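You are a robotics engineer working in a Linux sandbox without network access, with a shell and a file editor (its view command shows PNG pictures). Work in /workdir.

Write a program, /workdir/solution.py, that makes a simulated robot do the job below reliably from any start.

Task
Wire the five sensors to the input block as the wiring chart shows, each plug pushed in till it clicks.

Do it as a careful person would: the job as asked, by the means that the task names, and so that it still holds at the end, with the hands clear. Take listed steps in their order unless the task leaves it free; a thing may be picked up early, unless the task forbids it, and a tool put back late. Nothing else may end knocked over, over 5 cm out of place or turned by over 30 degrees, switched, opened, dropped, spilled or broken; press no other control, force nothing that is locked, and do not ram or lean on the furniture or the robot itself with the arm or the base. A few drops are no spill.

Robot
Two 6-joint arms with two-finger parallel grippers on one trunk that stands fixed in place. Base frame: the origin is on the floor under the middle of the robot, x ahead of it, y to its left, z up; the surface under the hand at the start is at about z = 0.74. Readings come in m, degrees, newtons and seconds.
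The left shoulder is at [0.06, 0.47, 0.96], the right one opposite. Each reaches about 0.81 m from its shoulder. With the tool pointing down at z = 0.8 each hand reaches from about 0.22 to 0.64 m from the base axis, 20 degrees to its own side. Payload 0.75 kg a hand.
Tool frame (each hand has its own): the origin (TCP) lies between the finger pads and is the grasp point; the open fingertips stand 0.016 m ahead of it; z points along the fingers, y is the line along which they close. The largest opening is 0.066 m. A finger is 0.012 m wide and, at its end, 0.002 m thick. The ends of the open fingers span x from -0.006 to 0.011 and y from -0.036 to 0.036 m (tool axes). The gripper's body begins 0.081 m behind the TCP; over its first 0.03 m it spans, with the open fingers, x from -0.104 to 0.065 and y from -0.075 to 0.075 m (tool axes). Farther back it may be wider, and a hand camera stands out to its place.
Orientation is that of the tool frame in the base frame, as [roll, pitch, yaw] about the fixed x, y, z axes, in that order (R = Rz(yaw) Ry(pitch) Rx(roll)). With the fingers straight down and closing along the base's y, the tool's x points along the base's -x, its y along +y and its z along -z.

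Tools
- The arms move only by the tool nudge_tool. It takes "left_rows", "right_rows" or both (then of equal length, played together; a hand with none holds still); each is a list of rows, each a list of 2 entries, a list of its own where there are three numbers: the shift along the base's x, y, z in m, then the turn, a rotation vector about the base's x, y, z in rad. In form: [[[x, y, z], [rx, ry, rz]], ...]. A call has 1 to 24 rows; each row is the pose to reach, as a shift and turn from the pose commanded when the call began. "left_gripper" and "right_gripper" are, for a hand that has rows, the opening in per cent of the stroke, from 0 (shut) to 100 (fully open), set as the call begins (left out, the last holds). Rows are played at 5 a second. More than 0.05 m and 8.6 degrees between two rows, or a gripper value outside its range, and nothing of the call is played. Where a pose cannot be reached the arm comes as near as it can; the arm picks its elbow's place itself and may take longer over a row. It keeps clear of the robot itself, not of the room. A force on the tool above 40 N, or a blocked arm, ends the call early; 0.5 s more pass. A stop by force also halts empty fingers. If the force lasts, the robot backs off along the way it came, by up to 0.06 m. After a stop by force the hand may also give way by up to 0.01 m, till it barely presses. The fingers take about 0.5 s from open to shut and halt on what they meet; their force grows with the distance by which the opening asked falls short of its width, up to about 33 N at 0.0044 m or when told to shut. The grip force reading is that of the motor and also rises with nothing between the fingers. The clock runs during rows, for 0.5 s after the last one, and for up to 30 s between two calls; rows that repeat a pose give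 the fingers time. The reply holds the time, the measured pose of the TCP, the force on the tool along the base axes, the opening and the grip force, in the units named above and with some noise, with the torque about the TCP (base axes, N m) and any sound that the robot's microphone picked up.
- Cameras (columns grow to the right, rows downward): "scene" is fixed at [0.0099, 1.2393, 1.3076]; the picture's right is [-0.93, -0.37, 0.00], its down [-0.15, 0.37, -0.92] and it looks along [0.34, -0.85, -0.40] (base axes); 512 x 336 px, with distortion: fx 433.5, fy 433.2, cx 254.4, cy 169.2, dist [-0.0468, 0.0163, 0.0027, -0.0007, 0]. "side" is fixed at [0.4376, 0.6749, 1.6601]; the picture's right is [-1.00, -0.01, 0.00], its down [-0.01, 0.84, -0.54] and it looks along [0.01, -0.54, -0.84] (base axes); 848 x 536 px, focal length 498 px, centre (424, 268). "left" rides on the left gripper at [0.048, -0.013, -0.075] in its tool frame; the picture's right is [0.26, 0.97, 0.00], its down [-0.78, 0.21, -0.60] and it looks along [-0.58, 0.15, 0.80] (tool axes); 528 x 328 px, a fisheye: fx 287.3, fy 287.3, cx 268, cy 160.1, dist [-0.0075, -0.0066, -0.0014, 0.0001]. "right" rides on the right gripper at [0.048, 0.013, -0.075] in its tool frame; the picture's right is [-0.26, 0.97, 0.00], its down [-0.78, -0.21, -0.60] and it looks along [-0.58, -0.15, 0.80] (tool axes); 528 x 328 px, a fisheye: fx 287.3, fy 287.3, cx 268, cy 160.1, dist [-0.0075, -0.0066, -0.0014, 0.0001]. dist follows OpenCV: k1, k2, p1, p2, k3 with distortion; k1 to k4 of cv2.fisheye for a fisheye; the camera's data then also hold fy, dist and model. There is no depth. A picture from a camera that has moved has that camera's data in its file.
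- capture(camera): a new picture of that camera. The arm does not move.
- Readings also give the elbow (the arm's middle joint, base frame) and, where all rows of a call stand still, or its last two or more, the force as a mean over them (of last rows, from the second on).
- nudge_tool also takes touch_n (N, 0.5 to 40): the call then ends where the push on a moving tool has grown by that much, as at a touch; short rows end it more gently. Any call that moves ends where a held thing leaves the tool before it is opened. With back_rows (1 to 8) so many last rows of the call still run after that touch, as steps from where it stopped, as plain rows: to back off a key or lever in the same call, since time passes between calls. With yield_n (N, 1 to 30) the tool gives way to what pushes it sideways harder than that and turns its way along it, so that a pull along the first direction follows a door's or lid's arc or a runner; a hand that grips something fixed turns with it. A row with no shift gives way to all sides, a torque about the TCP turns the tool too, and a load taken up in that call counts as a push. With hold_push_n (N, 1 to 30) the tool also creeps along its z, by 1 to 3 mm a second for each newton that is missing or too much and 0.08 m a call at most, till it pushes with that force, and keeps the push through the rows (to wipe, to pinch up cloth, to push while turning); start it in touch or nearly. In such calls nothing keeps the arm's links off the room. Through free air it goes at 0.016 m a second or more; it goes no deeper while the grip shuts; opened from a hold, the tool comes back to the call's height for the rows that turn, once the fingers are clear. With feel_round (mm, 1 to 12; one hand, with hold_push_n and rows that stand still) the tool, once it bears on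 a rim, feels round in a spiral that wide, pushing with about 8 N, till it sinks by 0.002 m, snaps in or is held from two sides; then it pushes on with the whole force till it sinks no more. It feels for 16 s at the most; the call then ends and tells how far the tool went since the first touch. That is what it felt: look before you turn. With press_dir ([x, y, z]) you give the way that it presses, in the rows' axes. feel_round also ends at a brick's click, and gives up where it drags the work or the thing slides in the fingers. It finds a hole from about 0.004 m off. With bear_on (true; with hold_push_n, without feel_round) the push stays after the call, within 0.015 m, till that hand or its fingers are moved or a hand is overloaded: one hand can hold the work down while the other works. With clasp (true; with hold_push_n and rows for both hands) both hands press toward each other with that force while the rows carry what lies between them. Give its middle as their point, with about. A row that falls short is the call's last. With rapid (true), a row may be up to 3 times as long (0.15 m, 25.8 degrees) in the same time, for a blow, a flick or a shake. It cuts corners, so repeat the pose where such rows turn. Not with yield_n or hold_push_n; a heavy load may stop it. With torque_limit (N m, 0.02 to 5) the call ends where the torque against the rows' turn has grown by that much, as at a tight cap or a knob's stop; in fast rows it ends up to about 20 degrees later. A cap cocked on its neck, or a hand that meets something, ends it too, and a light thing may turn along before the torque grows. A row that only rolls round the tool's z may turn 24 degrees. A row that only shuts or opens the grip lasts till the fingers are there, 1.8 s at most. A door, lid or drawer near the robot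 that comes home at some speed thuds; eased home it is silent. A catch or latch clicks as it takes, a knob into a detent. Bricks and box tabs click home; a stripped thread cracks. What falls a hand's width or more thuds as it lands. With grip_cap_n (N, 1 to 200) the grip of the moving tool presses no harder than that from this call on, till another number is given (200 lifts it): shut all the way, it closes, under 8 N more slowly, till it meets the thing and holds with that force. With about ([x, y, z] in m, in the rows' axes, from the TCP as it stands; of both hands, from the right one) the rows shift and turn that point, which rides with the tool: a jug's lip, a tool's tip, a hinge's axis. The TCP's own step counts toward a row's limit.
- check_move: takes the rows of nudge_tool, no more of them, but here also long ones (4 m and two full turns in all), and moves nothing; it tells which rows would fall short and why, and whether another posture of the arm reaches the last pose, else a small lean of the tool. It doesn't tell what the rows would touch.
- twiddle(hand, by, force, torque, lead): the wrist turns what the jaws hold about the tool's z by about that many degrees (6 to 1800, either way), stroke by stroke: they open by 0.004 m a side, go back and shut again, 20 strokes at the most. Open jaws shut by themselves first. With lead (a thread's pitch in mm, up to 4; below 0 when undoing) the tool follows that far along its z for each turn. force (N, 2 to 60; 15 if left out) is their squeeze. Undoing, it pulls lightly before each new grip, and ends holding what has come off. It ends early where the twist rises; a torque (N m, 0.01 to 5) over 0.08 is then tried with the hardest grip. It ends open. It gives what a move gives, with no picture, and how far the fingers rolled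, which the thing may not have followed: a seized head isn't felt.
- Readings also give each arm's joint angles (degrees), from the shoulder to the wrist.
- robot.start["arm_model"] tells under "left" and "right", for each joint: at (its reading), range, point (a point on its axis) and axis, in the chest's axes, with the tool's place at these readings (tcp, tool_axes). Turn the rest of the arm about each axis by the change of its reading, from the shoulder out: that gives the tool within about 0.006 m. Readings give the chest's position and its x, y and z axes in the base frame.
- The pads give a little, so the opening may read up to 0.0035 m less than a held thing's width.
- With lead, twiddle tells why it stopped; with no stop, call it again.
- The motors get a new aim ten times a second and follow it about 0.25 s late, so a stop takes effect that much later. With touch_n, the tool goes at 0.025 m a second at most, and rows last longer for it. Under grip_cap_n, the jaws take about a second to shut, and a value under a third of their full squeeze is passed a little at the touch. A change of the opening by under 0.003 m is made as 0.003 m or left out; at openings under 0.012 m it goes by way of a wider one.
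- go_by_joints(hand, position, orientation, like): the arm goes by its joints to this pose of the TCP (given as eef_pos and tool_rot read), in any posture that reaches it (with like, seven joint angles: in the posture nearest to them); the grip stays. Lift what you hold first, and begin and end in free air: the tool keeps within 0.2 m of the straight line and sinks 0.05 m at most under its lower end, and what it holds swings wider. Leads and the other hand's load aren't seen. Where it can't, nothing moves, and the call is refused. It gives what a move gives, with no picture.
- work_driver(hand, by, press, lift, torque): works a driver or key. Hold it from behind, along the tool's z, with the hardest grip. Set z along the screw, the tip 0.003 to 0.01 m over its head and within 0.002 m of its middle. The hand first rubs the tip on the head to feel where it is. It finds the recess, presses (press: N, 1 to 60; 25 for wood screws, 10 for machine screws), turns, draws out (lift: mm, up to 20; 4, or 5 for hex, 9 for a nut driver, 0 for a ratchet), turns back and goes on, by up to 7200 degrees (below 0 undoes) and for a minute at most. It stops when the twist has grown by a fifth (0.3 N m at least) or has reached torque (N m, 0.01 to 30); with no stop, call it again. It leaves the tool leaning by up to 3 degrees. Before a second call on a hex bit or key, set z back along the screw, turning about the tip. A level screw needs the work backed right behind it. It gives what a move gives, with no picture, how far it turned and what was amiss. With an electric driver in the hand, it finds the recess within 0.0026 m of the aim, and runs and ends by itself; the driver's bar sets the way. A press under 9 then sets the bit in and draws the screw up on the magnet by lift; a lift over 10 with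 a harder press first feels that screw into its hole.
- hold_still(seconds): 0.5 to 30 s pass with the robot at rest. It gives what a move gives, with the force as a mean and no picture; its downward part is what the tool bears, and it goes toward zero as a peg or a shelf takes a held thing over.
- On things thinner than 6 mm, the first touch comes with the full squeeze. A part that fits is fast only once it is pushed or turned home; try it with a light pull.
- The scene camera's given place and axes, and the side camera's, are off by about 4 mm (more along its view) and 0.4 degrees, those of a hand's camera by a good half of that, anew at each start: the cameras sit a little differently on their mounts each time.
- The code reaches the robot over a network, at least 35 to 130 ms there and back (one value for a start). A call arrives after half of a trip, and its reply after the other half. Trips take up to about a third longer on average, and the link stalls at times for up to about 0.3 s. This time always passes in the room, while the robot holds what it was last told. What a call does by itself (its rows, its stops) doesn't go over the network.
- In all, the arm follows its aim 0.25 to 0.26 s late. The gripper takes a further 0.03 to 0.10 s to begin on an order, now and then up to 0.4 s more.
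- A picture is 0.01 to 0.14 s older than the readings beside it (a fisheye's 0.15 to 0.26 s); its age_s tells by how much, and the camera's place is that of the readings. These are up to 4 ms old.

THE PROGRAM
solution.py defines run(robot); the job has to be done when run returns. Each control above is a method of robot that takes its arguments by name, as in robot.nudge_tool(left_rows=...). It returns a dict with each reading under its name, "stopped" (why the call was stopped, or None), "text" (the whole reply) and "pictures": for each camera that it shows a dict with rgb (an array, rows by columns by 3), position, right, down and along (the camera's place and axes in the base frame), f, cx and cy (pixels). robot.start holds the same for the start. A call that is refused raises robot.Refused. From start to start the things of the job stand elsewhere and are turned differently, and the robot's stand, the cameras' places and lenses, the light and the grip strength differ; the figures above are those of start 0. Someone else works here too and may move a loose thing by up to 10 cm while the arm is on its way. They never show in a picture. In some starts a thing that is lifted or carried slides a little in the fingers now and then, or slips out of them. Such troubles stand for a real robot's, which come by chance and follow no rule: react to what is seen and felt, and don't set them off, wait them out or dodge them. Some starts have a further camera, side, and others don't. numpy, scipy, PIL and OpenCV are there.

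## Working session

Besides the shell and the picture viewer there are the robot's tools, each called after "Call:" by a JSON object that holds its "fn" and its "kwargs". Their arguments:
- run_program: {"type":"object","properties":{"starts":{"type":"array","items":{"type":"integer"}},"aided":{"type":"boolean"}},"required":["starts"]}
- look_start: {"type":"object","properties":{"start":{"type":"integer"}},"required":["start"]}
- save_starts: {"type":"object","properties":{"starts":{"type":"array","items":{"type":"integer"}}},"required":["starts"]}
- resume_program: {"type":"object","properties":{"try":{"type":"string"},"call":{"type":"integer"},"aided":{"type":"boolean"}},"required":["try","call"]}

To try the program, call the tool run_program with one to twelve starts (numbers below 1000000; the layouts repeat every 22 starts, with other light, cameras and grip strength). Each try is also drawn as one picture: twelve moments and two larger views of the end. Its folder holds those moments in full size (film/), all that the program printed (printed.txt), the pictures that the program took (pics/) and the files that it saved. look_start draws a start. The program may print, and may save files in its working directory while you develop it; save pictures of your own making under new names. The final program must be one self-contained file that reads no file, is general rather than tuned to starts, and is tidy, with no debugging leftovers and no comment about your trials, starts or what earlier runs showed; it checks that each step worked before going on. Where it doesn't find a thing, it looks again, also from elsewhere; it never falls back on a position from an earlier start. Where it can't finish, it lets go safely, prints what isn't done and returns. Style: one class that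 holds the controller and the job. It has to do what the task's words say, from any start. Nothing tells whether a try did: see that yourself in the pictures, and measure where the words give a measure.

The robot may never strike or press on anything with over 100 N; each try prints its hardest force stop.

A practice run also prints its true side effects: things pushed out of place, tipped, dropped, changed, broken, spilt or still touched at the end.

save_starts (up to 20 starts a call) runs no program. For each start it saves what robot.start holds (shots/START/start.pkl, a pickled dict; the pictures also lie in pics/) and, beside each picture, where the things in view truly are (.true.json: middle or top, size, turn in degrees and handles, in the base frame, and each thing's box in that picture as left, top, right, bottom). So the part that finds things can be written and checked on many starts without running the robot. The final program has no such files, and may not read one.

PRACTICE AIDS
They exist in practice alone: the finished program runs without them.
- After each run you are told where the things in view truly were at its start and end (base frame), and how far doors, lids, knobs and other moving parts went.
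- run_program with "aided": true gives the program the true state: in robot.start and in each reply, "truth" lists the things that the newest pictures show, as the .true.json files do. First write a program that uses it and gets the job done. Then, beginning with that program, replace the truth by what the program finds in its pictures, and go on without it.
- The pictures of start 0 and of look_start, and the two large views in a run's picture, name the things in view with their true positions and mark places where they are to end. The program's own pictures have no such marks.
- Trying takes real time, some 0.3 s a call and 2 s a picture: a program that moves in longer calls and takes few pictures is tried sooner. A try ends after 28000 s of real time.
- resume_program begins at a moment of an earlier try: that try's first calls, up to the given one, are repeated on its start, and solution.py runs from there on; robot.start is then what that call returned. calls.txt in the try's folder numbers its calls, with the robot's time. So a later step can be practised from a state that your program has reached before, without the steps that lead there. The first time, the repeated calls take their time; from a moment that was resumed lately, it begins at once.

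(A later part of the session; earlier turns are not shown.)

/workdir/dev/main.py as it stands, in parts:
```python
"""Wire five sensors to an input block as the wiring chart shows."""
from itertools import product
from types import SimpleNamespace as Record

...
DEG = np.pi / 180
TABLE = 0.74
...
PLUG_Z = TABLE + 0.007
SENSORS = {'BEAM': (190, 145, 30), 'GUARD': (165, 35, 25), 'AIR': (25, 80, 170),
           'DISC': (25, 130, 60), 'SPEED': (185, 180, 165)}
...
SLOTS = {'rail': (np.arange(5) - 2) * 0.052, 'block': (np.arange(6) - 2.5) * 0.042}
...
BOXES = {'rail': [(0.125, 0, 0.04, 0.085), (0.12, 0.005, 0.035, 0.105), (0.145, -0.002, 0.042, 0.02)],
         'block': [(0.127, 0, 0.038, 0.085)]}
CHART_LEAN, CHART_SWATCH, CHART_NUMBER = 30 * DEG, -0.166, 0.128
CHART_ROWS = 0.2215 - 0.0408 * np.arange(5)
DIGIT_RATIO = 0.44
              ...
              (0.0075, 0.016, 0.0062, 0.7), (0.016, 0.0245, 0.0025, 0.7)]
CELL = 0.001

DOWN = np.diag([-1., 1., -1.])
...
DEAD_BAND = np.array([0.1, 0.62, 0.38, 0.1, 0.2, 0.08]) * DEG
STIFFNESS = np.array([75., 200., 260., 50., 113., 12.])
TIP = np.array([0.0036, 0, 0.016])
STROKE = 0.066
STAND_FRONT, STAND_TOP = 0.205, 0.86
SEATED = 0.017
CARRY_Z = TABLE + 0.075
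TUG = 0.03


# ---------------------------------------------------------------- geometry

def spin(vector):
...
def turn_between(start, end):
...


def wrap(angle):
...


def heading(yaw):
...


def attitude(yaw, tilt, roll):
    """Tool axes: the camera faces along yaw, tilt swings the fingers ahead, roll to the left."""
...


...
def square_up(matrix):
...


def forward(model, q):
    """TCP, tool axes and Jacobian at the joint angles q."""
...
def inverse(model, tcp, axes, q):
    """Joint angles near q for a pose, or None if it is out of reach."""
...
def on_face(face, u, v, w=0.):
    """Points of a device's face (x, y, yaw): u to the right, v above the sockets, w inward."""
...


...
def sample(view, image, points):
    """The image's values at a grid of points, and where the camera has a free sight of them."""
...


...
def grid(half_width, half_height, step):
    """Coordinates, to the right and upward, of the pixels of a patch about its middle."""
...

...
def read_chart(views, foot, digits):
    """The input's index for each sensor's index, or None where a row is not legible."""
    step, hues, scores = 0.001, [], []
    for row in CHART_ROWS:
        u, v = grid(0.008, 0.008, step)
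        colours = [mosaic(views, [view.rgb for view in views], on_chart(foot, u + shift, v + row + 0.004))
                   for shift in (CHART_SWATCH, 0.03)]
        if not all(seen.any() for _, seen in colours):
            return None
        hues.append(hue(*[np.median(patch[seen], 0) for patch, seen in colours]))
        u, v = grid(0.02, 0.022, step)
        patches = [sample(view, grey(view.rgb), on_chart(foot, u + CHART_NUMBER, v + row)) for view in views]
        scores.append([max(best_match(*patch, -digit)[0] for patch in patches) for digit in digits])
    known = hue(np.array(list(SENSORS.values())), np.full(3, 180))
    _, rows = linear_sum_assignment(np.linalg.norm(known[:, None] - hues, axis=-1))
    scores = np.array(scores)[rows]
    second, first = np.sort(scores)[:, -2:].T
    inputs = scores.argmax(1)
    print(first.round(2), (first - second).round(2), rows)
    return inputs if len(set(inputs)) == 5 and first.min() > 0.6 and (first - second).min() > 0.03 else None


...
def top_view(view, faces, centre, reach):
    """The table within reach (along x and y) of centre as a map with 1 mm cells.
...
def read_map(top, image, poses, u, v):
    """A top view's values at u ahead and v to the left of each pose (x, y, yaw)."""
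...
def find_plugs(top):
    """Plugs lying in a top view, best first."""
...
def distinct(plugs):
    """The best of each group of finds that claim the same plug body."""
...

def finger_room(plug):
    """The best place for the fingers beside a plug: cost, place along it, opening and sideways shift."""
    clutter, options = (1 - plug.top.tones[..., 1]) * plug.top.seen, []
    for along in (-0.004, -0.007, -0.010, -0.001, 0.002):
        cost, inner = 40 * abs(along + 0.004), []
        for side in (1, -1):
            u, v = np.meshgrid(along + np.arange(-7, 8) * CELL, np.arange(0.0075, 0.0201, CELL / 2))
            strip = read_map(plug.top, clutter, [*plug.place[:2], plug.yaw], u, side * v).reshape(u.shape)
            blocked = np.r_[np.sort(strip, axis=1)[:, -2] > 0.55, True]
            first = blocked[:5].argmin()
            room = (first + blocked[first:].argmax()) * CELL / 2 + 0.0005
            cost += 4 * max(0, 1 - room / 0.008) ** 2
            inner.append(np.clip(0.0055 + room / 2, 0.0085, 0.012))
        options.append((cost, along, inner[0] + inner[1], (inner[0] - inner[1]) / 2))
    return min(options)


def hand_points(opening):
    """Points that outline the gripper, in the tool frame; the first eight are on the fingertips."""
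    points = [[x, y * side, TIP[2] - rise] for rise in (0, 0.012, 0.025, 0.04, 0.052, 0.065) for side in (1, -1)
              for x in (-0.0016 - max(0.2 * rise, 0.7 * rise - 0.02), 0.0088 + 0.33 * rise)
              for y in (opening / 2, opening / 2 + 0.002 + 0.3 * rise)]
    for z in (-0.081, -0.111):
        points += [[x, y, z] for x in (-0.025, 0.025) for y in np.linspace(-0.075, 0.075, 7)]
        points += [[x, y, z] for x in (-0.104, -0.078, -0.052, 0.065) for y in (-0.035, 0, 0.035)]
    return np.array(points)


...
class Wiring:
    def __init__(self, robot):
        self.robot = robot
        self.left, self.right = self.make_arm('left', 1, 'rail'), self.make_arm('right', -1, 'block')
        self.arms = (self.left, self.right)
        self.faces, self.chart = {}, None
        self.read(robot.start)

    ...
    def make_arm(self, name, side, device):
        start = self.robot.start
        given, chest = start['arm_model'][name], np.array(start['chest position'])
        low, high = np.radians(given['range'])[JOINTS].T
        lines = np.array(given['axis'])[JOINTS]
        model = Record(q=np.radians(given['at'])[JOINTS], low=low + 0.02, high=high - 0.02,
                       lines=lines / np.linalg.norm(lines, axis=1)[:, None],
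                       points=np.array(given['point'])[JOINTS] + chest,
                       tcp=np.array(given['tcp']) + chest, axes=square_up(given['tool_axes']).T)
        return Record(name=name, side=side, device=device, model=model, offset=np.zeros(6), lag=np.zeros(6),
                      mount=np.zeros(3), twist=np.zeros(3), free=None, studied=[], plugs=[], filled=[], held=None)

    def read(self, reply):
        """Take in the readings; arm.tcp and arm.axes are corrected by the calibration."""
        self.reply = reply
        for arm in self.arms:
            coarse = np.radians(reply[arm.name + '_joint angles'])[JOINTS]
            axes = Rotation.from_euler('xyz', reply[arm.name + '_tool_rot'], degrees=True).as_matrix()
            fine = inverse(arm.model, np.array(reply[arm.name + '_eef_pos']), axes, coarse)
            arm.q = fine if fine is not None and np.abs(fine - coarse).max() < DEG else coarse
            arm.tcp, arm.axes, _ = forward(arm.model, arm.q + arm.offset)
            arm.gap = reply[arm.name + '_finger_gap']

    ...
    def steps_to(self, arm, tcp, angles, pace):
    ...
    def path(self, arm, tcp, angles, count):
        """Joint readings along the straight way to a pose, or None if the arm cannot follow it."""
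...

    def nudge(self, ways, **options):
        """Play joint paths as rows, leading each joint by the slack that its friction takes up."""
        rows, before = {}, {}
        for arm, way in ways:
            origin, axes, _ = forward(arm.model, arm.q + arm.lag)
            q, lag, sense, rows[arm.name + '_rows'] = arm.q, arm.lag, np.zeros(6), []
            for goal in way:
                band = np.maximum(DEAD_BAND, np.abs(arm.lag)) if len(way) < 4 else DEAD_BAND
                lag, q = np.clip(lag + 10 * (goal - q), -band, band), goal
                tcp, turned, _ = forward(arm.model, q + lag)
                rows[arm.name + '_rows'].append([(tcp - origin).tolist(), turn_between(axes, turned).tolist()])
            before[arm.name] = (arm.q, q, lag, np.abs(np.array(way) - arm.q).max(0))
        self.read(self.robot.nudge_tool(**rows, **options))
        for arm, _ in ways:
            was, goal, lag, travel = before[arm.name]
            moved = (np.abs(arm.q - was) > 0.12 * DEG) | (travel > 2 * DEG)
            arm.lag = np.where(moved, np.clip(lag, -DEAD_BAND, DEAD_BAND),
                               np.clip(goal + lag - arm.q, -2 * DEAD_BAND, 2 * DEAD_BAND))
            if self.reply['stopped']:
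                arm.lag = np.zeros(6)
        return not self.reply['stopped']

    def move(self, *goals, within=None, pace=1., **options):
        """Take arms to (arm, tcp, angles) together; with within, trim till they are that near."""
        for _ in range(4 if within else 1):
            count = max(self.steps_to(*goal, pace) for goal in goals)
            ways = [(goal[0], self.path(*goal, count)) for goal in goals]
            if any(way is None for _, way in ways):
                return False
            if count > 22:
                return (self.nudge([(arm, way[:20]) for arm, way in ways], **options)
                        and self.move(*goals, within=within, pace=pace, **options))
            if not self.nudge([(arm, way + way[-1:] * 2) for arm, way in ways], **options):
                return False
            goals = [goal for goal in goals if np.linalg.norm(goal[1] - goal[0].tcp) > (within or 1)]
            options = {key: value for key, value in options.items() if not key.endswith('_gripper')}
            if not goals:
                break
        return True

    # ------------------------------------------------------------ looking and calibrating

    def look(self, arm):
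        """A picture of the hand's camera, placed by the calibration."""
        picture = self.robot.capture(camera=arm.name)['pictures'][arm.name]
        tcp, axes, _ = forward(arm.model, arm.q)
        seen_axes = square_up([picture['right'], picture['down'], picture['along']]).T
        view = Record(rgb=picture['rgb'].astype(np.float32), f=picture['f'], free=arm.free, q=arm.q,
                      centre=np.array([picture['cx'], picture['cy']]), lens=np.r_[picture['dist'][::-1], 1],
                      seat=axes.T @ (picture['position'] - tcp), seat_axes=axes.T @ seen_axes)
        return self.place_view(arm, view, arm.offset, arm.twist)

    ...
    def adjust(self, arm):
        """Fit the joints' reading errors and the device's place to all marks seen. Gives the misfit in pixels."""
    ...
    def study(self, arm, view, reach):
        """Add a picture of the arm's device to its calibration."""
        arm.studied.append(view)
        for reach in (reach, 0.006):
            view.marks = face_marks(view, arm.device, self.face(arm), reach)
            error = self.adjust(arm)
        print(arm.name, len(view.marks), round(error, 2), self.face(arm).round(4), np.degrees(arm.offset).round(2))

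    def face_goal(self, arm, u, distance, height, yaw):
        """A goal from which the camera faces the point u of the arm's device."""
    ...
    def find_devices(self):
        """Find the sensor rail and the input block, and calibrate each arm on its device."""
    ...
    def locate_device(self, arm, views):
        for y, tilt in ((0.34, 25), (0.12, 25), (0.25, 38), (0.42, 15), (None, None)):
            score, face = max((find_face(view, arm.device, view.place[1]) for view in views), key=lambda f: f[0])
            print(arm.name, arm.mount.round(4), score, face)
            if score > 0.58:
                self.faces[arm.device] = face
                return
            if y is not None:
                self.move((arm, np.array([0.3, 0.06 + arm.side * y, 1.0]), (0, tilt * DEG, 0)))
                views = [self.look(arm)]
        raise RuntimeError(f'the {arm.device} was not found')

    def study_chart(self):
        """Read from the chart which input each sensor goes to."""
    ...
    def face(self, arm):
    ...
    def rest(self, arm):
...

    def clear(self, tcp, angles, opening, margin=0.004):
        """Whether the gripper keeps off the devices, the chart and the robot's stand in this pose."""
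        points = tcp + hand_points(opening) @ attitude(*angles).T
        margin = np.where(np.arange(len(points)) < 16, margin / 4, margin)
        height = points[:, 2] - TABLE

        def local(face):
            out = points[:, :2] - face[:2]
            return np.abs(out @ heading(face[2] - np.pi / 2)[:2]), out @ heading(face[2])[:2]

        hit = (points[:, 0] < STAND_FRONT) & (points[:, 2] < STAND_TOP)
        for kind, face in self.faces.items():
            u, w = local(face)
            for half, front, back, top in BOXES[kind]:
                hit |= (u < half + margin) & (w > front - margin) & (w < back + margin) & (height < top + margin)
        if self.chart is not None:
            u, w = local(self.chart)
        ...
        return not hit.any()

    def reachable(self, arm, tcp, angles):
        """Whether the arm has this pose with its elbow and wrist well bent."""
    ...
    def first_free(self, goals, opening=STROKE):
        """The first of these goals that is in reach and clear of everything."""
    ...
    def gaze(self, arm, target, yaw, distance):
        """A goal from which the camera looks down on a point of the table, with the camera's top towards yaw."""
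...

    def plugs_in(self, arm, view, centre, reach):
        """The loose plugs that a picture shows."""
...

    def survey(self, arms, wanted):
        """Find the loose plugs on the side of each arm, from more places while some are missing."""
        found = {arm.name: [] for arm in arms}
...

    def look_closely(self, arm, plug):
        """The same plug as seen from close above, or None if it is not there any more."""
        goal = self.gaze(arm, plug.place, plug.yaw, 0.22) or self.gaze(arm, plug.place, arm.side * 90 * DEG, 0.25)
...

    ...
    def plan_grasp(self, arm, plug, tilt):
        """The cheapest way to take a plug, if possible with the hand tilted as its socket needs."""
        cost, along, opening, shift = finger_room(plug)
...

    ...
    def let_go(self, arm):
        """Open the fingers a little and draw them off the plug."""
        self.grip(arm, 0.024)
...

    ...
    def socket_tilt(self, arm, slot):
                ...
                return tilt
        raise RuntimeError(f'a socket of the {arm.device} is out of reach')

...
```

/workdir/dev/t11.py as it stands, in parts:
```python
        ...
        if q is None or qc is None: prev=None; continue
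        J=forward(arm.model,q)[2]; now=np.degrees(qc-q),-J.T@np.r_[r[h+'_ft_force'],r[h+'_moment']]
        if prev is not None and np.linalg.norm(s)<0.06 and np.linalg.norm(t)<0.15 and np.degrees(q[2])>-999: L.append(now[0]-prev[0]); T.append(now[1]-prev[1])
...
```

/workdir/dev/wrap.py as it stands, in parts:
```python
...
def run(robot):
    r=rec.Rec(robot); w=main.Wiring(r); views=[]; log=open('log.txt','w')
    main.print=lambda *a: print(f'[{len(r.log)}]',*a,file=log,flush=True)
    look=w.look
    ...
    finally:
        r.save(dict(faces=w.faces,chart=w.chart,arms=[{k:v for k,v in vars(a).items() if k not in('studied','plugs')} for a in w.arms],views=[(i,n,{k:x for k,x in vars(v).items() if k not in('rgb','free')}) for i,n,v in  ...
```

View /workdir/runs/013_start7/film.png

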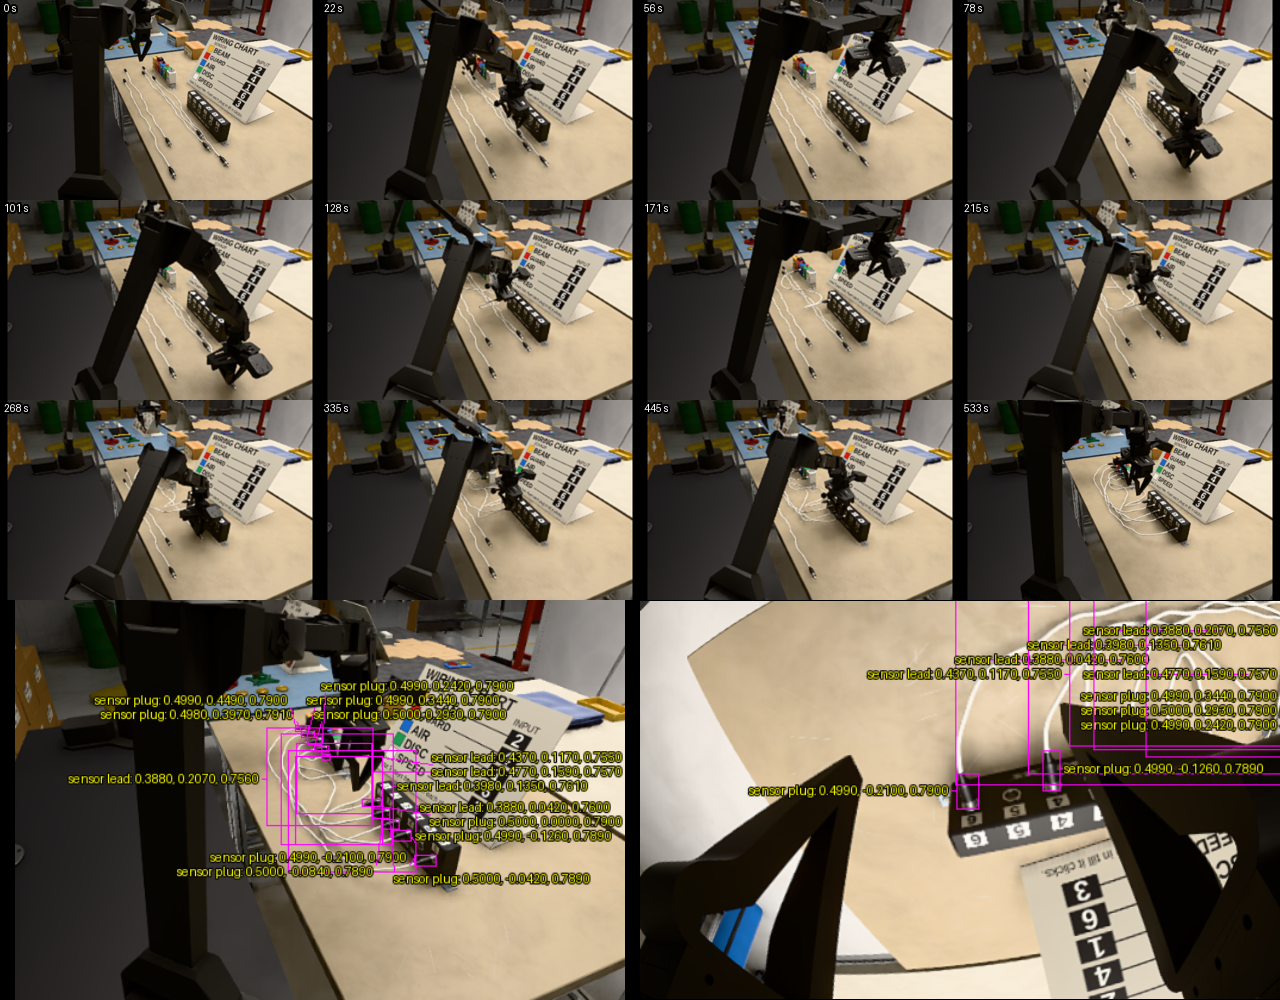

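```bash
cd /workdir && cp dev/main.py dev/main_v2.py && cat > /tmp/edit.py <<'EOF'
import re
s=open('dev/main.py').read()
def rep(a,b,n=1):
    global s
    assert s.count(a)==n,(a,s.count(a))
    s=s.replace(a,b)
rep("""         'block': [(0.127, 0, 0.038, 0.085)]}
""","""         'block': [(0.127, 0, 0.038, 0.085)]}
PLUG_BOX = (0.008, -0.045, 0, 0.057)
""")
rep("""TUG = 0.03
""","""TUG = 0.03
TILTS = np.array([10, 17, 25, 32, 40, 0, -10, -28]) * DEG
# Where a plug is aimed at its socket, try by try: upward and to the right of the middle.
AIMS = np.array([(0, 0), (0, 0), (1.8, 0), (-1.8, 0), (0, 1.8), (0, -1.8), (2, 2), (-2, -2), (2, -2), (-2, 2)]) / 1000
""")
rep("    print(first.round(2), (first - second).round(2), rows)\n","    print(first.round(2), (first - second).round(2), rows)  # dev\n")
rep("""        print(arm.name, len(view.marks), round(error, 2), self.face(arm).round(4), np.degrees(arm.offset).round(2))
""","""        print(arm.name, len(view.marks), self.face(arm).round(4), np.degrees(arm.offset).round(2))  # dev
""")
rep("            error = self.adjust(arm)\n","            self.adjust(arm)\n")
rep("            print(arm.name, arm.mount.round(4), score, face)\n","            print(arm.name, arm.mount.round(4), score, face)  # dev\n")
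rep('''def hand_points(opening):
    """Points that outline the gripper, in the tool frame; the first eight are on the fingertips."""
    points = [[x, y * side, TIP[2] - rise] for rise in (0, 0.012, 0.025, 0.04, 0.052, 0.065) for side in (1, -1)
              for x in (-0.0016 - max(0.2 * rise, 0.7 * rise - 0.02), 0.0088 + 0.33 * rise)
''','''def plug_ends(view, place, axis):
    """How far the two ends of a plug's dark part are seen ahead of where they would be at a place, and how sharply."""
    behind = (view.place - place) @ axis
    above = view.place - place - behind * axis
    height = np.linalg.norm(above)
    u, v = grid(0.045, 0.001, 0.00025)
    patch, _ = sample(view, view.rgb, place + u[..., None] * axis + v[..., None] * np.cross(axis, above / height))
    rise = np.gradient(cv2.GaussianBlur(np.log(np.abs(patch).max(-1).mean(0) + 12)[None], (0, 0), 2.5)[0])
    ends = []
    for along, radius, sign in ((-0.025, 0.0025, -1), (0.0075, 0.0068, 1)):
        shift = u[0] - along - (along - behind) * radius / (height - radius)
        edge = sign * rise * (abs(shift) < 0.01)
        ends.append((shift[edge.argmax()], edge.max()))
    return np.transpose(ends)


def hand_points(opening):
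    """Points that outline the gripper, in the tool frame; the first twelve are on the fingertips."""
    points = [[x, y * side, TIP[2] - rise] for rise in (0, 0.012, 0.025, 0.04, 0.052, 0.065) for side in (1, -1)
              for x in (-0.0016 - max(0.2 * rise, 0.7 * rise - 0.02), TIP[0], 0.0088 + 0.33 * rise)
''')
rep('''        self.faces, self.chart = {}, None
''','''        self.faces, self.chart, self.clicks, self.missed = {}, None, 0, []
''')
rep('''mount=np.zeros(3), twist=np.zeros(3), free=None, studied=[], plugs=[], filled=[], held=None)''',
'''camera=None, mount=np.zeros(3), twist=np.zeros(3), free=None, studied=[],
                      table=None, plugs=[], others=[], slot=None, prices={}, filled=[], held=None, stray=None)

    def other(self, arm):
        return self.right if arm is self.left else self.left''')
rep('''        self.reply = reply
        for arm in self.arms:
            coarse''','''        self.reply = reply
        for arm in self.arms:
            coarse''')
rep('''    def nudge(self, ways, **options):
        """Play joint paths as rows, leading each joint by the slack that its friction takes up."""
        rows, before = {}, {}
        for arm, way in ways:
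            origin, axes, _ = forward(arm.model, arm.q + arm.lag)
            q, lag, sense, rows[arm.name + '_rows'] = arm.q, arm.lag, np.zeros(6), []
            for goal in way:
                band = np.maximum(DEAD_BAND, np.abs(arm.lag)) if len(way) < 4 else DEAD_BAND
                lag, q = np.clip(lag + 10 * (goal - q), -band, band), goal
                tcp, turned, _ = forward(arm.model, q + lag)
                rows[arm.name + '_rows'].append([(tcp - origin).tolist(), turn_between(axes, turned).tolist()])
            before[arm.name] = (arm.q, q, lag, np.abs(np.array(way) - arm.q).max(0))
        self.read(self.robot.nudge_tool(**rows, **options))
        for arm, _ in ways:
            was, goal, lag, travel = before[arm.name]
            moved = (np.abs(arm.q - was) > 0.12 * DEG) | (travel > 2 * DEG)
            arm.lag = np.where(moved, np.clip(lag, -DEAD_BAND, DEAD_BAND),
                               np.clip(goal + lag - arm.q, -2 * DEAD_BAND, 2 * DEAD_BAND))
            if self.reply['stopped']:
                arm.lag = np.zeros(6)
        return not self.reply['stopped']
''','''    def play(self, aims, **options):
        """Play each arm's joint aims as rows; arm.lag is how far the aim then lies beyond the joints."""
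        for arm, way in aims:
            origin, axes, _ = forward(arm.model, arm.q + arm.lag)
            options[arm.name + '_rows'] = [[(tcp - origin).tolist(), turn_between(axes, turned).tolist()]
                                           for tcp, turned, _ in (forward(arm.model, q) for q in way)]
        self.read(self.robot.nudge_tool(**options))
        self.clicks += 'snap' in str(self.reply.get('heard'))
        for arm, way in aims:
            arm.lag = np.zeros(6) if self.reply['stopped'] else way[-1] - arm.q
        for arm in self.arms:
            if arm.held and arm.gap < 0.003:
                arm.stray, arm.held = self.held_place(arm), None
                raise RuntimeError(f'a plug slipped out of the {arm.name} hand')
        return not self.reply['stopped']

    def aim(self, arm, target, count):
        """Lead the joints' aim evenly to a target, however far the arm stays behind it."""
        return self.play([(arm, [*np.linspace(arm.q + arm.lag, target, count + 1)[1:], target, target])])

    def follow(self, ways, **options):
        """Follow joint paths, leading each joint by the slack that its friction takes up."""
        aims, before = [], []
        for arm, way in ways:
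            band = np.maximum(DEAD_BAND, np.abs(arm.lag)) if len(way) < 4 else DEAD_BAND
            lags = [arm.lag]
            for step in np.diff([arm.q, *way], axis=0):
                lags.append(np.clip(lags[-1] + 10 * step, -band, band))
            aims.append((arm, np.add(way, lags[1:])))
            before.append((arm, arm.q, lags[-1], np.abs(way - arm.q).max(0)))
        if not self.play(aims, **options):
            return False
        for arm, was, lag, travel in before:
            moved = (np.abs(arm.q - was) > 0.12 * DEG) | (travel > 2 * DEG)
            arm.lag = np.where(moved, np.clip(lag, -DEAD_BAND, DEAD_BAND),
                               np.clip(arm.lag, -2 * DEAD_BAND, 2 * DEAD_BAND))
        return True
''')
a=s.index("    def move(self, *goals, within=None"); b=s.index("    # ------------------------------------------------------------ looking and calibrating")
s=s[:a]+'''    def move(self, *goals, pace=1., **options):
        """Take arms straight to their goals (arm, tcp, angles) together."""
        count = max(self.steps_to(*goal, pace) for goal in goals)
        ways = [(goal[0], self.path(*goal, count)) for goal in goals]
        if any(way is None for _, way in ways):
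            return False
        if count > 22:
            return (self.follow([(arm, way[:20]) for arm, way in ways], **options)
                    and self.move(*goals, pace=pace, **options))
        return self.follow([(arm, way + way[-1:] * 2) for arm, way in ways], **options)

'''+s[b:]
rep('''        tcp, axes, _ = forward(arm.model, arm.q)
        seen_axes = square_up([picture['right'], picture['down'], picture['along']]).T
        view = Record(rgb=picture['rgb'].astype(np.float32), f=picture['f'], free=arm.free, q=arm.q,
                      centre=np.array([picture['cx'], picture['cy']]), lens=np.r_[picture['dist'][::-1], 1],
                      seat=axes.T @ (picture['position'] - tcp), seat_axes=axes.T @ seen_axes)
''','''        if arm.camera is None:
            tcp, axes, _ = forward(arm.model, arm.q)
            arm.camera = dict(f=picture['f'], centre=np.array([picture['cx'], picture['cy']]),
                              lens=np.r_[picture['dist'][::-1], 1], seat=axes.T @ (picture['position'] - tcp),
                              seat_axes=axes.T @ square_up([picture['right'], picture['down'], picture['along']]).T)
        view = Record(rgb=picture['rgb'].astype(np.float32), free=arm.free, q=arm.q, **arm.camera)
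''')
a=s.index("    def clear(self, tcp"); b=s.index("        if self.chart is not None:")
s=s[:a]+'''    def mouth(self, arm, slot):
        return on_face(self.face(arm), SLOTS[arm.device][slot], 0)

    def clear(self, tcp, angles, opening, margin=0.004):
        """Whether the gripper keeps off the devices, their plugs, the chart and the robot's stand in this pose."""
        points = tcp + hand_points(opening) @ attitude(*angles).T
        margin = np.where(np.arange(len(points)) < 24, margin / 4, margin)
        height = points[:, 2] - TABLE

        def local(face, middle=0):
            out = points[:, :2] - face[:2]
            return np.abs(out @ heading(face[2] - np.pi / 2)[:2] - middle), out @ heading(face[2])[:2]

        hit = (points[:, 0] < STAND_FRONT) & (points[:, 2] < STAND_TOP)
        for arm in self.arms:
            plugs = [(SLOTS[arm.device][slot], PLUG_BOX) for slot in arm.filled]
            for middle, (half, front, back, top) in [(0, box) for box in BOXES[arm.device]] + plugs:
                u, w = local(self.face(arm), middle)
                hit |= (u < half + margin) & (w > front - margin) & (w < back + margin) & (height < top + margin)
'''+s[b:]
s=s[:s.index("    def plugs_in(self")]+open('/tmp/tail.py').read()
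open('dev/main.py','w').write(s)
EOF
cat > /tmp/tail.py <<'EOF'
    def plugs_in(self, top):
        """The loose plugs that a top view shows."""
        plugs = find_plugs(top)
        for arm in self.arms:
            taken = [on_face(self.face(arm), SLOTS[arm.device][slot], 0, -0.013) for slot in arm.filled]
            for place in taken + ([self.held_place(arm)] if arm.held else []):
                image = top.camera + (place - top.camera) * (PLUG_Z - top.camera[2]) / (place[2] - top.camera[2])
                plugs = [plug for plug in plugs if np.linalg.norm(plug.place - image) > 0.016]
        return plugs

    def survey(self, *arms):
        """Find the loose plugs on the side of each arm, from more places while some are missing."""
        for arm in arms:
            arm.plugs = []
        for index, (back, out) in enumerate(((0.16, 0.30), (0.06, 0.33), (0.10, 0.16), (0.14, 0.44), (0.24, 0.22))):
            for arm in arms:
                if index > 1 and len(arm.plugs) + len(arm.filled) >= len(SENSORS):
                    continue
                target = np.array([self.face(arm)[0] - back, self.middle() + arm.side * out, PLUG_Z])
                goal = self.gaze(arm, target, arm.side * 90 * DEG, 0.36)
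                if goal and self.travel(goal, STROKE):
                    top = top_view(self.look(arm), self.faces, target, (0.17, 0.22))
                    own = [plug for plug in self.plugs_in(top) if arm.side * (plug.place[1] - self.middle()) > -0.08]
                    arm.plugs = distinct(arm.plugs + own)
                    arm.table = arm.table if index and arm.table else top
        for arm in arms:  # dev
            print('survey', arm.name, [(*p.place[:2].round(3).tolist(), round(p.yaw / DEG), round(p.score, 2)) for p in arm.plugs])  # dev

    def look_closely(self, arm, plug):
        """The same plug as seen from close above, or None if it is not there any more."""
        goal = self.gaze(arm, plug.place, plug.yaw, 0.22) or self.gaze(arm, plug.place, arm.side * 90 * DEG, 0.25)
        if not goal or not self.travel(goal, STROKE):
            return None
        plugs = self.plugs_in(top_view(self.look(arm), self.faces, plug.place, (0.07, 0.07)))
        return next((seen for seen in plugs if apart(seen, plug) < 0.009), None)

    def find_partner(self, arm):
        """Draw the other hand's plug outward and see which plug on this side follows it."""
        other, before = self.other(arm), arm.plugs
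        self.move(self.shift_goal(other, [0, other.side * TUG, 0]), pace=0.4, touch_n=16)
        self.survey(arm)
        moved = [(new.place - old.place, new) for new in displaced(arm.plugs, before)
                 for old in displaced(before, arm.plugs) if apart(new, old) < 1.5 * TUG]
        moved = sorted(((other.side * shift[1], new) for shift, new in moved), key=lambda pair: -pair[0])
        print('tug', [(round(a, 4), round(np.linalg.norm(b.place - self.held_place(other)), 3)) for a, b in moved])  # dev
        taut = [(shift, new) for shift, new in moved if shift > 0.4 * TUG
                and abs(np.linalg.norm(new.place - self.held_place(other)) - LEAD_SPAN) < 0.025]
        if taut and all(new is taut[0][1] or shift < 0.65 * taut[0][0] for shift, new in taut):
            return taut[0][1]
        return None

    def find_stray(self, arm):
        """The plug that the hand has lost or laid down: the one that none of the other loose plugs accounts for."""
        self.survey(arm)
        for plug in displaced(arm.plugs, arm.others):
            if np.linalg.norm(plug.place - arm.stray) < 0.015:
                return plug
        gaps = np.reshape([apart(a, b) for a, b in product(arm.plugs, arm.others)], (len(arm.plugs), len(arm.others)))
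        known = linear_sum_assignment(gaps)[0]
        surplus = [plug for index, plug in enumerate(arm.plugs) if index not in known]
        return surplus[0] if len(surplus) == 1 and len(arm.plugs) + len(arm.filled) == len(SENSORS) else None

    # ------------------------------------------------------------ taking plugs

    def price_tilts(self, arm):
        """How ill each tilt of the hand on a plug suits the socket that the plug is for."""
        prices = {}
        for tilt in TILTS:
            place = TIP - [0, 0, 0.006] + 0.004 * attitude(0, tilt, 0)[0]
            roll = self.socket_roll(arm, Record(place=place, tilt=tilt - 1.5 * DEG), 45)
            if roll is not None:
                prices[tilt] = (roll / (35 * DEG)) ** 2 + ((tilt - TILTS[0]) / (25 * DEG)) ** 2
        if not prices:
            raise RuntimeError(f'a socket of the {arm.device} is out of reach')
        arm.prices = {tilt: min(prices.get(tilt, np.inf) - min(prices.values()), 3 + abs(tilt)) for tilt in TILTS}

    def plan_grasp(self, arm, plug):
        """The cheapest way to take a plug, if possible with the hand tilted as its socket needs."""
        cost, along, opening, shift = finger_room(plug)
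        cost += 2 * sum(apart(plug, missed) < 0.005 for missed in self.missed)
        point = plug.place + along * heading(plug.yaw) + shift * heading(plug.yaw + np.pi / 2)
        leans = product(TILTS, np.array([0, 6, -6, 12, -12, 18, -18, 24, -24]) * DEG)
        for price, tilt, roll in sorted((arm.prices[a] + (b / (16 * DEG)) ** 2, a, b) for a, b in leans):
            angles = (plug.yaw, tilt, roll)
            axes = attitude(*angles)
            for width in (opening, min(opening, 0.019)):
                depth = (PLUG_Z - TABLE + ((hand_points(width)[:12] - TIP) @ axes.T)[:, 2].min()) / -axes[2, 2]
                tcp, up = point - axes @ (TIP - [0, 0, depth]), axes[:, 2] / axes[2, 2]
                if (depth > 0.0012 and self.clear(tcp, angles, width)
                        and all(self.reachable(arm, tcp + rise * up, angles) for rise in (0, 0.07))):
                    return Record(cost=cost + price, tcp=tcp, up=up, angles=angles, opening=width)
        return Record(cost=np.inf)

    def grip(self, arm, opening):
        self.follow([(arm, [arm.q] * 2)], **{arm.name + '_gripper': 100 * opening / STROKE})

    def held_place(self, arm):
        return arm.tcp + arm.axes @ arm.held.place

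    def held_ends(self, arm):
        view = self.look(arm)
        view.tag, view.held, view.gap = 'held', arm.held, arm.gap  # dev
        return plug_ends(view, self.held_place(arm), arm.axes @ attitude(0, arm.held.tilt, 0)[0])[0]

    def firm(self, arm):
        """Whether the plug still sits in the fingers as it was taken."""
        slide = self.held_ends(arm) - arm.held.ends
        print('firm', arm.name, (slide * 1e3).round(1), arm.gap)  # dev
        return GRIP_GAPS[0] < arm.gap < GRIP_GAPS[1] and np.abs(slide).max() < 0.0012

    def descend(self, arm, plan):
        """Lower the open fingers about a plug till they touch the table."""
        for rise, pace in ((0.032, 0.7), (0.014, 0.3), (0.004, 0.25), (-0.002, 0.25)):
            self.move((arm, plan.tcp + rise * plan.up, plan.angles), pace=pace, touch_n=20)
            if arm.tcp[2] > plan.tcp[2] + max(rise, 0) + 0.0035:
                return False
        return True

    def pick(self, arm, plug, limit=np.inf):
        """Take a plug by its body and draw it off the table and the device, if that costs less than limit."""
        seen = self.look_closely(arm, plug)
        plan = self.plan_grasp(arm, seen) if seen else Record(cost=np.inf)
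        print('pick', arm.name, seen and (seen.place.round(4), round(seen.yaw / DEG), round(seen.score, 2)), round(plan.cost, 2), plan.cost < 99 and (np.degrees(plan.angles).round(), plan.opening))  # dev
        self.missed.append(plug)
        if plan.cost >= limit or not self.travel((arm, plan.tcp + 0.07 * plan.up, plan.angles), plan.opening):
            return False
        if self.descend(arm, plan):
            lowest = (arm.tcp + hand_points(plan.opening)[:12] @ arm.axes.T)[:, 2].min()
            self.grip(arm, 0)
            print('  lowest', round(lowest - TABLE, 4), 'gap', arm.gap, np.round(self.reply[arm.name + '_ft_force']))  # dev
        if not GRIP_GAPS[0] < arm.gap < GRIP_GAPS[1]:
            print('MISSED', arm.name, arm.gap)  # dev
            self.let_go(arm)
            return False
        place = arm.axes.T @ (np.r_[seen.place[:2], min(lowest, TABLE + 0.002) + PLUG_Z - TABLE] - arm.tcp)
        arm.held = Record(place=place * [1, 0, 1], tilt=self.angles(arm)[1])
        arm.held.ends = self.held_ends(arm)
        print('  place', (place * 1e3).round(1), 'ends', (arm.held.ends * 1e3).round(1))  # dev
        arm.others, arm.stray, self.missed = [loose for loose in arm.plugs if loose is not plug], None, self.missed[:-1]
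        if self.other(arm).held:
            self.move(self.shift_goal(self.other(arm), [0, arm.side * 0.02, 0]), pace=0.5)
        self.move(self.shift_goal(arm, 0.018 * plan.up), pace=0.5, **{arm.name + '_gripper': 0})
        if self.standoff(arm) < 0.07:
            self.move(self.shift_goal(arm, [self.standoff(arm) - 0.075, 0, 0]), pace=0.4)
        return True

    def let_go(self, arm):
        """Open the fingers a little and draw them off the plug."""
        arm.held = None
        self.grip(arm, 0.024)
        self.move(self.shift_goal(arm, -0.035 * arm.axes[:, 2]), pace=0.5)

    def take_first_end(self):
        """Take the plug that is easiest to get, sooner one that wired leads will come to cover."""
        self.left.stray = self.right.stray = None
        self.survey(*self.arms)
        offers = [(self.plan_grasp(arm, plug).cost + 4 * (1 - plug.score) + 8 * (self.face(arm)[0] - plug.place[0])
                   + 3 * arm.side * (plug.place[1] - self.middle()), arm, plug)
                  for arm in self.arms for plug in arm.plugs if arm.side * np.sin(plug.yaw) > -0.7]
        if not offers:
            raise RuntimeError('no loose plug was found')
        self.pick(*min(offers, key=lambda offer: offer[0])[1:])

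    def take_other_end(self, arm):
        """Take the free plug of the lead that the other hand holds or has plugged in."""
        other = self.other(arm)
        if arm.stray is not None:
            plug = self.find_stray(arm)
            print('stray', arm.name, arm.stray.round(3), plug and plug.place.round(3))  # dev
            if (plug and self.pick(arm, plug)) or not other.held:
                return
            y = (plug.place if plug else arm.stray)[1] + other.side * (LEAD_SPAN - 0.07)
            self.carry(self.outward_goal(other, np.array([self.face(other)[0] - 0.12, y, PLUG_Z + 0.018])))
            arm.stray = None
            self.survey(arm)
        for limit in np.arange(1.5, 9):
            plug = self.find_partner(arm)
            if plug and self.plan_grasp(arm, plug).cost < limit and self.pick(arm, plug, limit + 0.7):
                return
        self.put_down(other)

    # ------------------------------------------------------------ carrying plugs

    def standoff(self, arm):
        return self.face(arm)[0] - self.held_place(arm)[0]

    def shift_goal(self, arm, shift):
        return arm, arm.tcp + shift, self.angles(arm)

    @staticmethod
    def carry_goal(arm, held, place, yaw, roll):
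        """The goal that puts a plug, held that way, level at a place."""
        angles = (yaw, held.tilt, roll)
        return arm, place - attitude(*angles) @ held.place, angles

    def outward_goal(self, arm, place):
        """A goal that puts the held plug at a place, pointing away from the other hand."""
        goals = [self.carry_goal(arm, arm.held, place, arm.side * 90 * DEG, roll * DEG) for roll in (0, 12, -12, 24, -24)]
        return self.first_free(goals, 0.024) or goals[0]

    def carry(self, *goals):
        """Carry the held plugs to their goals, high enough to pass over those that are plugged in."""
        self.move(*[self.shift_goal(arm, [min(0, self.standoff(arm) - 0.05), -arm.side * 0.01,
                                          CARRY_Z - self.held_place(arm)[2]]) for arm, _, _ in goals], pace=0.6)
        above = [(arm, np.r_[tcp[:2], CARRY_Z - (attitude(*angles) @ arm.held.place)[2]], angles)
                 for arm, tcp, angles in goals]
        return self.move(*above, pace=0.8) and self.move(*goals, pace=0.6)

    def put_down(self, arm):
        """Set the held plug on the table below it."""
        arm.stray = np.r_[self.held_place(arm)[:2], PLUG_Z]
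        lowest = (arm.tcp + hand_points(0.024)[:12] @ arm.axes.T)[:, 2].min()
        self.move(self.shift_goal(arm, [0, 0, max(PLUG_Z - self.held_place(arm)[2], TABLE - lowest) + 0.002]),
                  pace=0.4, touch_n=20)
        self.let_go(arm)

    def lay_down(self, arm):
        """Lay the held plug where it can be taken anew, with its lead so straight that it stays there."""
        other = self.other(arm)
        if other.slot in other.filled:
            outs = [LEAD_SPAN - 0.13 - abs(self.mouth(other, other.slot)[1] - self.middle())]
        else:
            outs = [0.33, 0.39, 0.45]

        def cost(place):
            spot = Record(place=place, yaw=arm.side * 90 * DEG, top=arm.table)
            bare = read_map(arm.table, arm.table.tones[..., 1] * arm.table.seen, [*place[:2], spot.yaw],
                            *grid(0.03, 0.016, 0.002))
            return self.plan_grasp(arm, spot).cost + 15 * (1 - bare.mean()) + 3 * abs(place[1] - self.middle())

        place = min((np.array([self.face(arm)[0] - back, self.middle() + arm.side * out, PLUG_Z])
                     for back in np.arange(0.08, 0.19, 0.015) for out in outs), key=cost) + [0, 0, 0.018]
        print('LAY DOWN', arm.name, place.round(3))  # dev
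        goals = [self.outward_goal(arm, place)]
        if other.held:
            goals.append(self.outward_goal(other, place + [0, other.side * (LEAD_SPAN - 0.05), 0]))
        self.carry(*goals)
        self.put_down(arm)

    # ------------------------------------------------------------ plugging in

    def socket_roll(self, arm, held, most=50):
        """The least roll with which a plug held that way can be pushed into the arm's socket, or None."""
        ahead = heading(self.face(arm)[2])
        for roll in -arm.side * np.arange(0, most + 1, 5) * DEG:
            _, tcp, angles = self.carry_goal(arm, held, self.mouth(arm, arm.slot) - SEATED * ahead, self.face(arm)[2], roll)
            if self.clear(tcp, angles, 0.024, 0.002) and self.reachable(arm, tcp + 0.008 * ahead, angles):
                return roll
        return None

    def socket_goal(self, arm, out, up=0., aside=0.):
        """The goal that holds the plug's middle that far before the arm's socket."""
        place = on_face(self.face(arm), SLOTS[arm.device][arm.slot] + aside, up, -out)
        return self.carry_goal(arm, arm.held, place, self.face(arm)[2], arm.held.roll)

    def push(self, arm, up, aside):
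        """Steer the plug into its socket and push ever harder till it clicks; a plug on the rim is not forced."""
        ahead, clicks = heading(self.face(arm)[2]), self.clicks
        joints = lambda out: inverse(arm.model, self.socket_goal(arm, out, up, aside)[1],
                                     attitude(*self.socket_goal(arm, out)[2]), arm.q + arm.offset) - arm.offset
        jacobian = forward(arm.model, joints(0.02) + arm.offset)[2]
        lead = np.clip(np.linalg.solve(jacobian, np.r_[ahead, 0, 0, 0]) / 0.5, -1, 1) * DEAD_BAND
        trim = np.zeros(6)
        for out in (0.033, 0.0305, 0.028):
            self.aim(arm, joints(out) + lead + trim, 2)
            trim += 0.7 * np.clip(joints(out) - arm.q, -0.5 * DEG, 0.5 * DEG)
            self.note(arm, out)  # dev
        for force in (0, 5, 10, 14, 18, 22, 26, 30, 33):
            out = (self.mouth(arm, arm.slot) - self.held_place(arm)) @ ahead
            if self.clicks > clicks or (force > 10 and out > RIM + 0.001 * (force < 15)):
                break
            load = jacobian[:3].T @ ahead * force / STIFFNESS
            self.aim(arm, joints(np.clip(out - 0.0015, 0.012, 0.022)) + lead + trim + load, 3)
            self.note(arm, force)  # dev
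        self.aim(arm, arm.q, 2)
        return self.clicks > clicks

    def note(self, arm, step):  # dev
        print('push', arm.name, arm.slot, step, (self.reply['stopped'] or '')[30:60], self.reply.get('heard') or '', ((self.held_place(arm) - self.mouth(arm, arm.slot)) * 1e3).round(1), np.degrees(self.angles(arm) - self.socket_goal(arm, 0)[2]).round(1), np.round(self.reply[arm.name + '_ft_force']))  # dev
  # dev
    def push_home(self, arm):
        """Push the held plug into its socket, aiming a little aside where it does not go in."""
        for up, aside in AIMS:
            if self.push(arm, up, aside):
                return True
            print('NO CLICK', arm.name, up, aside)  # dev
            self.move(self.socket_goal(arm, 0.04), pace=0.25)
            if not self.firm(arm):
                break
        return False

    def plug_in(self, arms):
        """Bring the held plugs to their sockets and push them home, or lay down one that is badly held."""
        for arm in arms:
            arm.held.roll = self.socket_roll(arm, arm.held)
            if arm.held.roll is None:
                return self.lay_down(arm)
        if not self.carry(*[self.socket_goal(arm, 0.048) for arm in arms]):
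            raise RuntimeError('the plugs could not be brought to their sockets')
        self.move(*[self.socket_goal(arm, 0.037) for arm in arms], pace=0.3)
        for arm in arms:
            if not self.firm(arm):
                return self.lay_down(arm)
        for arm in arms:
            if not self.push_home(arm):
                return self.lay_down(arm)
            arm.filled.append(arm.slot)
            self.let_go(arm)
            view = self.look(arm)  # dev
            view.tag, view.slot = 'released', arm.slot  # dev
            print('released', arm.name, arm.slot, (plug_ends(view, self.mouth(arm, arm.slot) - [0.01, 0, 0], heading(self.face(arm)[2])) * [[1e3], [1]]).round(2).tolist())  # dev

    # ------------------------------------------------------------ the job

    def wire(self, sensor, socket):
        """Connect a sensor and an input with one lead; the next step follows from what the hands hold."""
        self.left.slot, self.right.slot, self.missed = sensor, socket, []
        trouble = 'the lead could not be taken and plugged in'
        for _ in range(20):
            busy = [arm for arm in self.arms if arm.slot not in arm.filled]
            empty = [arm for arm in busy if not arm.held]
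            if not busy:
                return
            for arm in busy:
                self.price_tilts(arm)
            try:
                if len(empty) == 2:
                    self.take_first_end()
                elif empty:
                    self.take_other_end(*empty)
                else:
                    self.plug_in(busy)
            except RuntimeError as error:
                trouble = error
                print('TROUBLE', error)  # dev
        raise RuntimeError(trouble)

    def withdraw(self):
        """Set down what the hands still hold and take them clear of the work."""
        for arm in self.arms:
            with suppress(RuntimeError):
                if arm.held:
                    self.put_down(arm)
        for arm in self.arms:
            if len(self.faces) == 2:
                self.travel(self.rest(arm), STROKE)

    def work(self):
        try:
            self.find_devices()
            inputs = self.study_chart()
            for sensor in np.argsort(inputs):
                print('=====', list(SENSORS)[sensor], inputs[sensor] + 1)  # dev
                self.wire(sensor, inputs[sensor])
            for arm in self.arms:  # dev
                for u, d, h in ((0.06, 0.07, 0.09), (-0.06, 0.07, 0.09), (0, 0.03, 0.13)):  # dev
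                    goal = self.face_goal(arm, u, d, h, 0)  # dev
                    if goal and self.travel(goal, STROKE):  # dev
                        self.look(arm).tag = 'final'  # dev
        except (RuntimeError, self.robot.Refused) as error:
            left = [name for index, name in enumerate(SENSORS) if index not in self.left.filled[:len(self.right.filled)]]
            print(f'Not wired: {", ".join(left)} ({error}).')
        self.withdraw()


def run(robot):
    Wiring(robot).work()
EOF
python3 /tmp/edit.py && python3 - <<'EOF'
s=open('/workdir/dev/main.py').read()
def rep(a,b,n=1):
    global s
    assert s.count(a)==n,(a,s.count(a))
    s=s.replace(a,b)
rep("from itertools import product\n","from contextlib import suppress\nfrom itertools import product\n")
rep("CELL = 0.001\n","LEAD_SPAN = 0.667\nCELL = 0.001\n")
rep("SEATED = 0.017\n","GRIP_GAPS = (0.0105, 0.0145)\nSEATED, RIM = 0.017, 0.0225\n")
rep('''def finger_room(plug):''','''def apart(plug, other):
    return np.linalg.norm(plug.place - other.place)


def displaced(plugs, others):
    """The plugs that lie where none of the others lay."""
    return [plug for plug in plugs if all(apart(plug, other) > 0.005 for other in others)]


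def finger_room(plug):''')
open('/workdir/dev/main.py','w').write(s)
w=open('/workdir/dev/wrap.py').read()
w=w.replace("if k not in('studied','plugs')","if k not in('studied','plugs','others','table')").replace("chart=w.chart,","chart=w.chart,")
w=w.replace("main.print=lambda *a: print(f'[{len(r.log)}]',*a,file=log,flush=True)","""def say(*a):
        print(f'[{len(r.log)}]',*a,file=log,flush=True)
        if str(a[0]).startswith(('Not','TROUBLE','LAY','MISSED','NO CLICK','stray')): print(f'[{len(r.log)}]',*a)
    main.print=say""")
open('/workdir/dev/wrap.py','w').write(w)
EOF
cp dev/wrap.py solution.py; python3 -m pyflakes dev/main.py 2>/dev/null; python3 -c "
import sys; sys.path.insert(0,'dev'); import main"; wc -l dev/main.py; python3 dev/t13.py 013_start7 013_start8 2>&1 | head -24
```

```text
1164 dev/main.py
t7 l   84 |gra  90 -2.3 -3.0|lif  90 -2.3 -3.0|car  88 -2.3 -3.0|soc  90 -2.3 -3.0|sea  93 -2.8 -3.0
t7 l  146 |gra  90 -1.5 -1.8|lif  90 -1.5 -1.8|car  88 -1.5 -1.8|soc  90 -1.5 -1.8|sea  89 -1.5 -2.1
t7 l  224 |gra  90 -1.3 -1.8|lif  87 -0.8 -2.1|car  86 -1.3 -2.1|soc  88 -1.3 -2.1|sea  89 -1.6 -2.3
t7 l  272 |gra  90 -0.8 -1.1|lif  90 -0.8 -1.1|car  89 -0.8 -1.1|soc  90 -0.8 -1.1|sea  86 -5.3 -7.6
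t7 l  335 |gra  90 -0.7 -1.3|lif  90 -0.7 -1.3|car  89 -1.2 -1.3|soc  90 -1.0 -1.3|sea  90 -1.2 -1.8
t7 r   51 |gra  90  0.2 -0.6|lif  90  0.2 -0.6|car  89 -0.1 -0.3|soc  90 -0.1 -0.3|sea  90 -0.1 -0.8
t7 r  132 |gra  90 -0.6 -1.2|lif  90 -0.6 -1.2|car  88 -0.6 -1.2|soc  90 -0.6 -1.2|sea  92 -1.1 -1.5
t7 r  194 |gra  90 -0.3 -0.9|lif  90 -0.3 -1.1|car  88 -0.3 -0.9|soc  90 -0.3 -0.9|sea  92 -0.8 -0.9
t7 r  286 |gra  90 -1.4 -2.0|lif  90 -1.4 -2.0|car  88 -1.4 -2.0|soc  90 -1.4 -2.0|sea  93 -1.9 -1.8
t7 r  349 |gra  90 -0.6 -1.3|lif  90 -0.6 -1.3|car  89 -0.6 -1.3|soc  91 -0.9 -1.1|sea  90 -0.6 -1.3
t8 l   65 |gra  90 -2.5 -3.0|lif  90 -2.5 -3.0|car  88 -2.5 -3.0|soc  90 -2.5 -3.0|sea  90 -2.5 -3.0
t8 l  126 |gra  90 -2.3 -3.0|lif  90 -2.6 -3.0|car  88 -2.3 -3.0|soc  90 -2.3 -3.0|sea  90 -2.6 -3.0
t8 l  187 |gra  90 -2.1 -3.0|lif  90 -1.8 -3.0|car  88 -2.1 -3.0|soc  90 -2.1 -3.0|sea  90 -2.1 -3.0
t8 l  234 |gra  90 -2.3 -3.0|lif  90 -2.1 -3.0|car  88 -2.3 -3.0|soc  90 -2.3 -3.0|sea  90 -2.3 -3.0
t8 l  310 |gra  90 -2.3 -3.3|lif  90 -2.3 -3.3|car  88 -2.6 -3.3|soc  90 -2.3 -3.3|sea  91 -2.6 -3.3
t8 r   51 |gra  90  0.8 -0.6|lif  90  0.8 -0.6|car  89  0.3 -0.6|soc  90  0.5 -0.6|sea  92  0.3 -0.3
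t8 r  112 |gra  90 -0.5 -2.1|lif  91 -0.5 -2.1|car  88 -0.7 -2.1|soc  90 -0.5 -2.1|sea  92 -1.0 -2.1
t8 r  173 |gra  90  0.6 -1.0|lif  90  0.6 -1.0|car  89  0.6 -1.0|soc  90  0.6 -1.0|sea  91  0.6 -1.0
t8 r  248 |gra  90 -0.5 -1.8|lif  90 -0.5 -1.8|car  88 -0.5 -1.8|soc  90 -0.5 -1.8|sea  91 -0.7 -1.6
t8 r  296 |gra  90  0.2 -1.2|lif  90  0.2 -1.2|car  89 -0.0 -1.2|soc  90 -0.0 -1.2|sea  91 -0.0 -1.2
```

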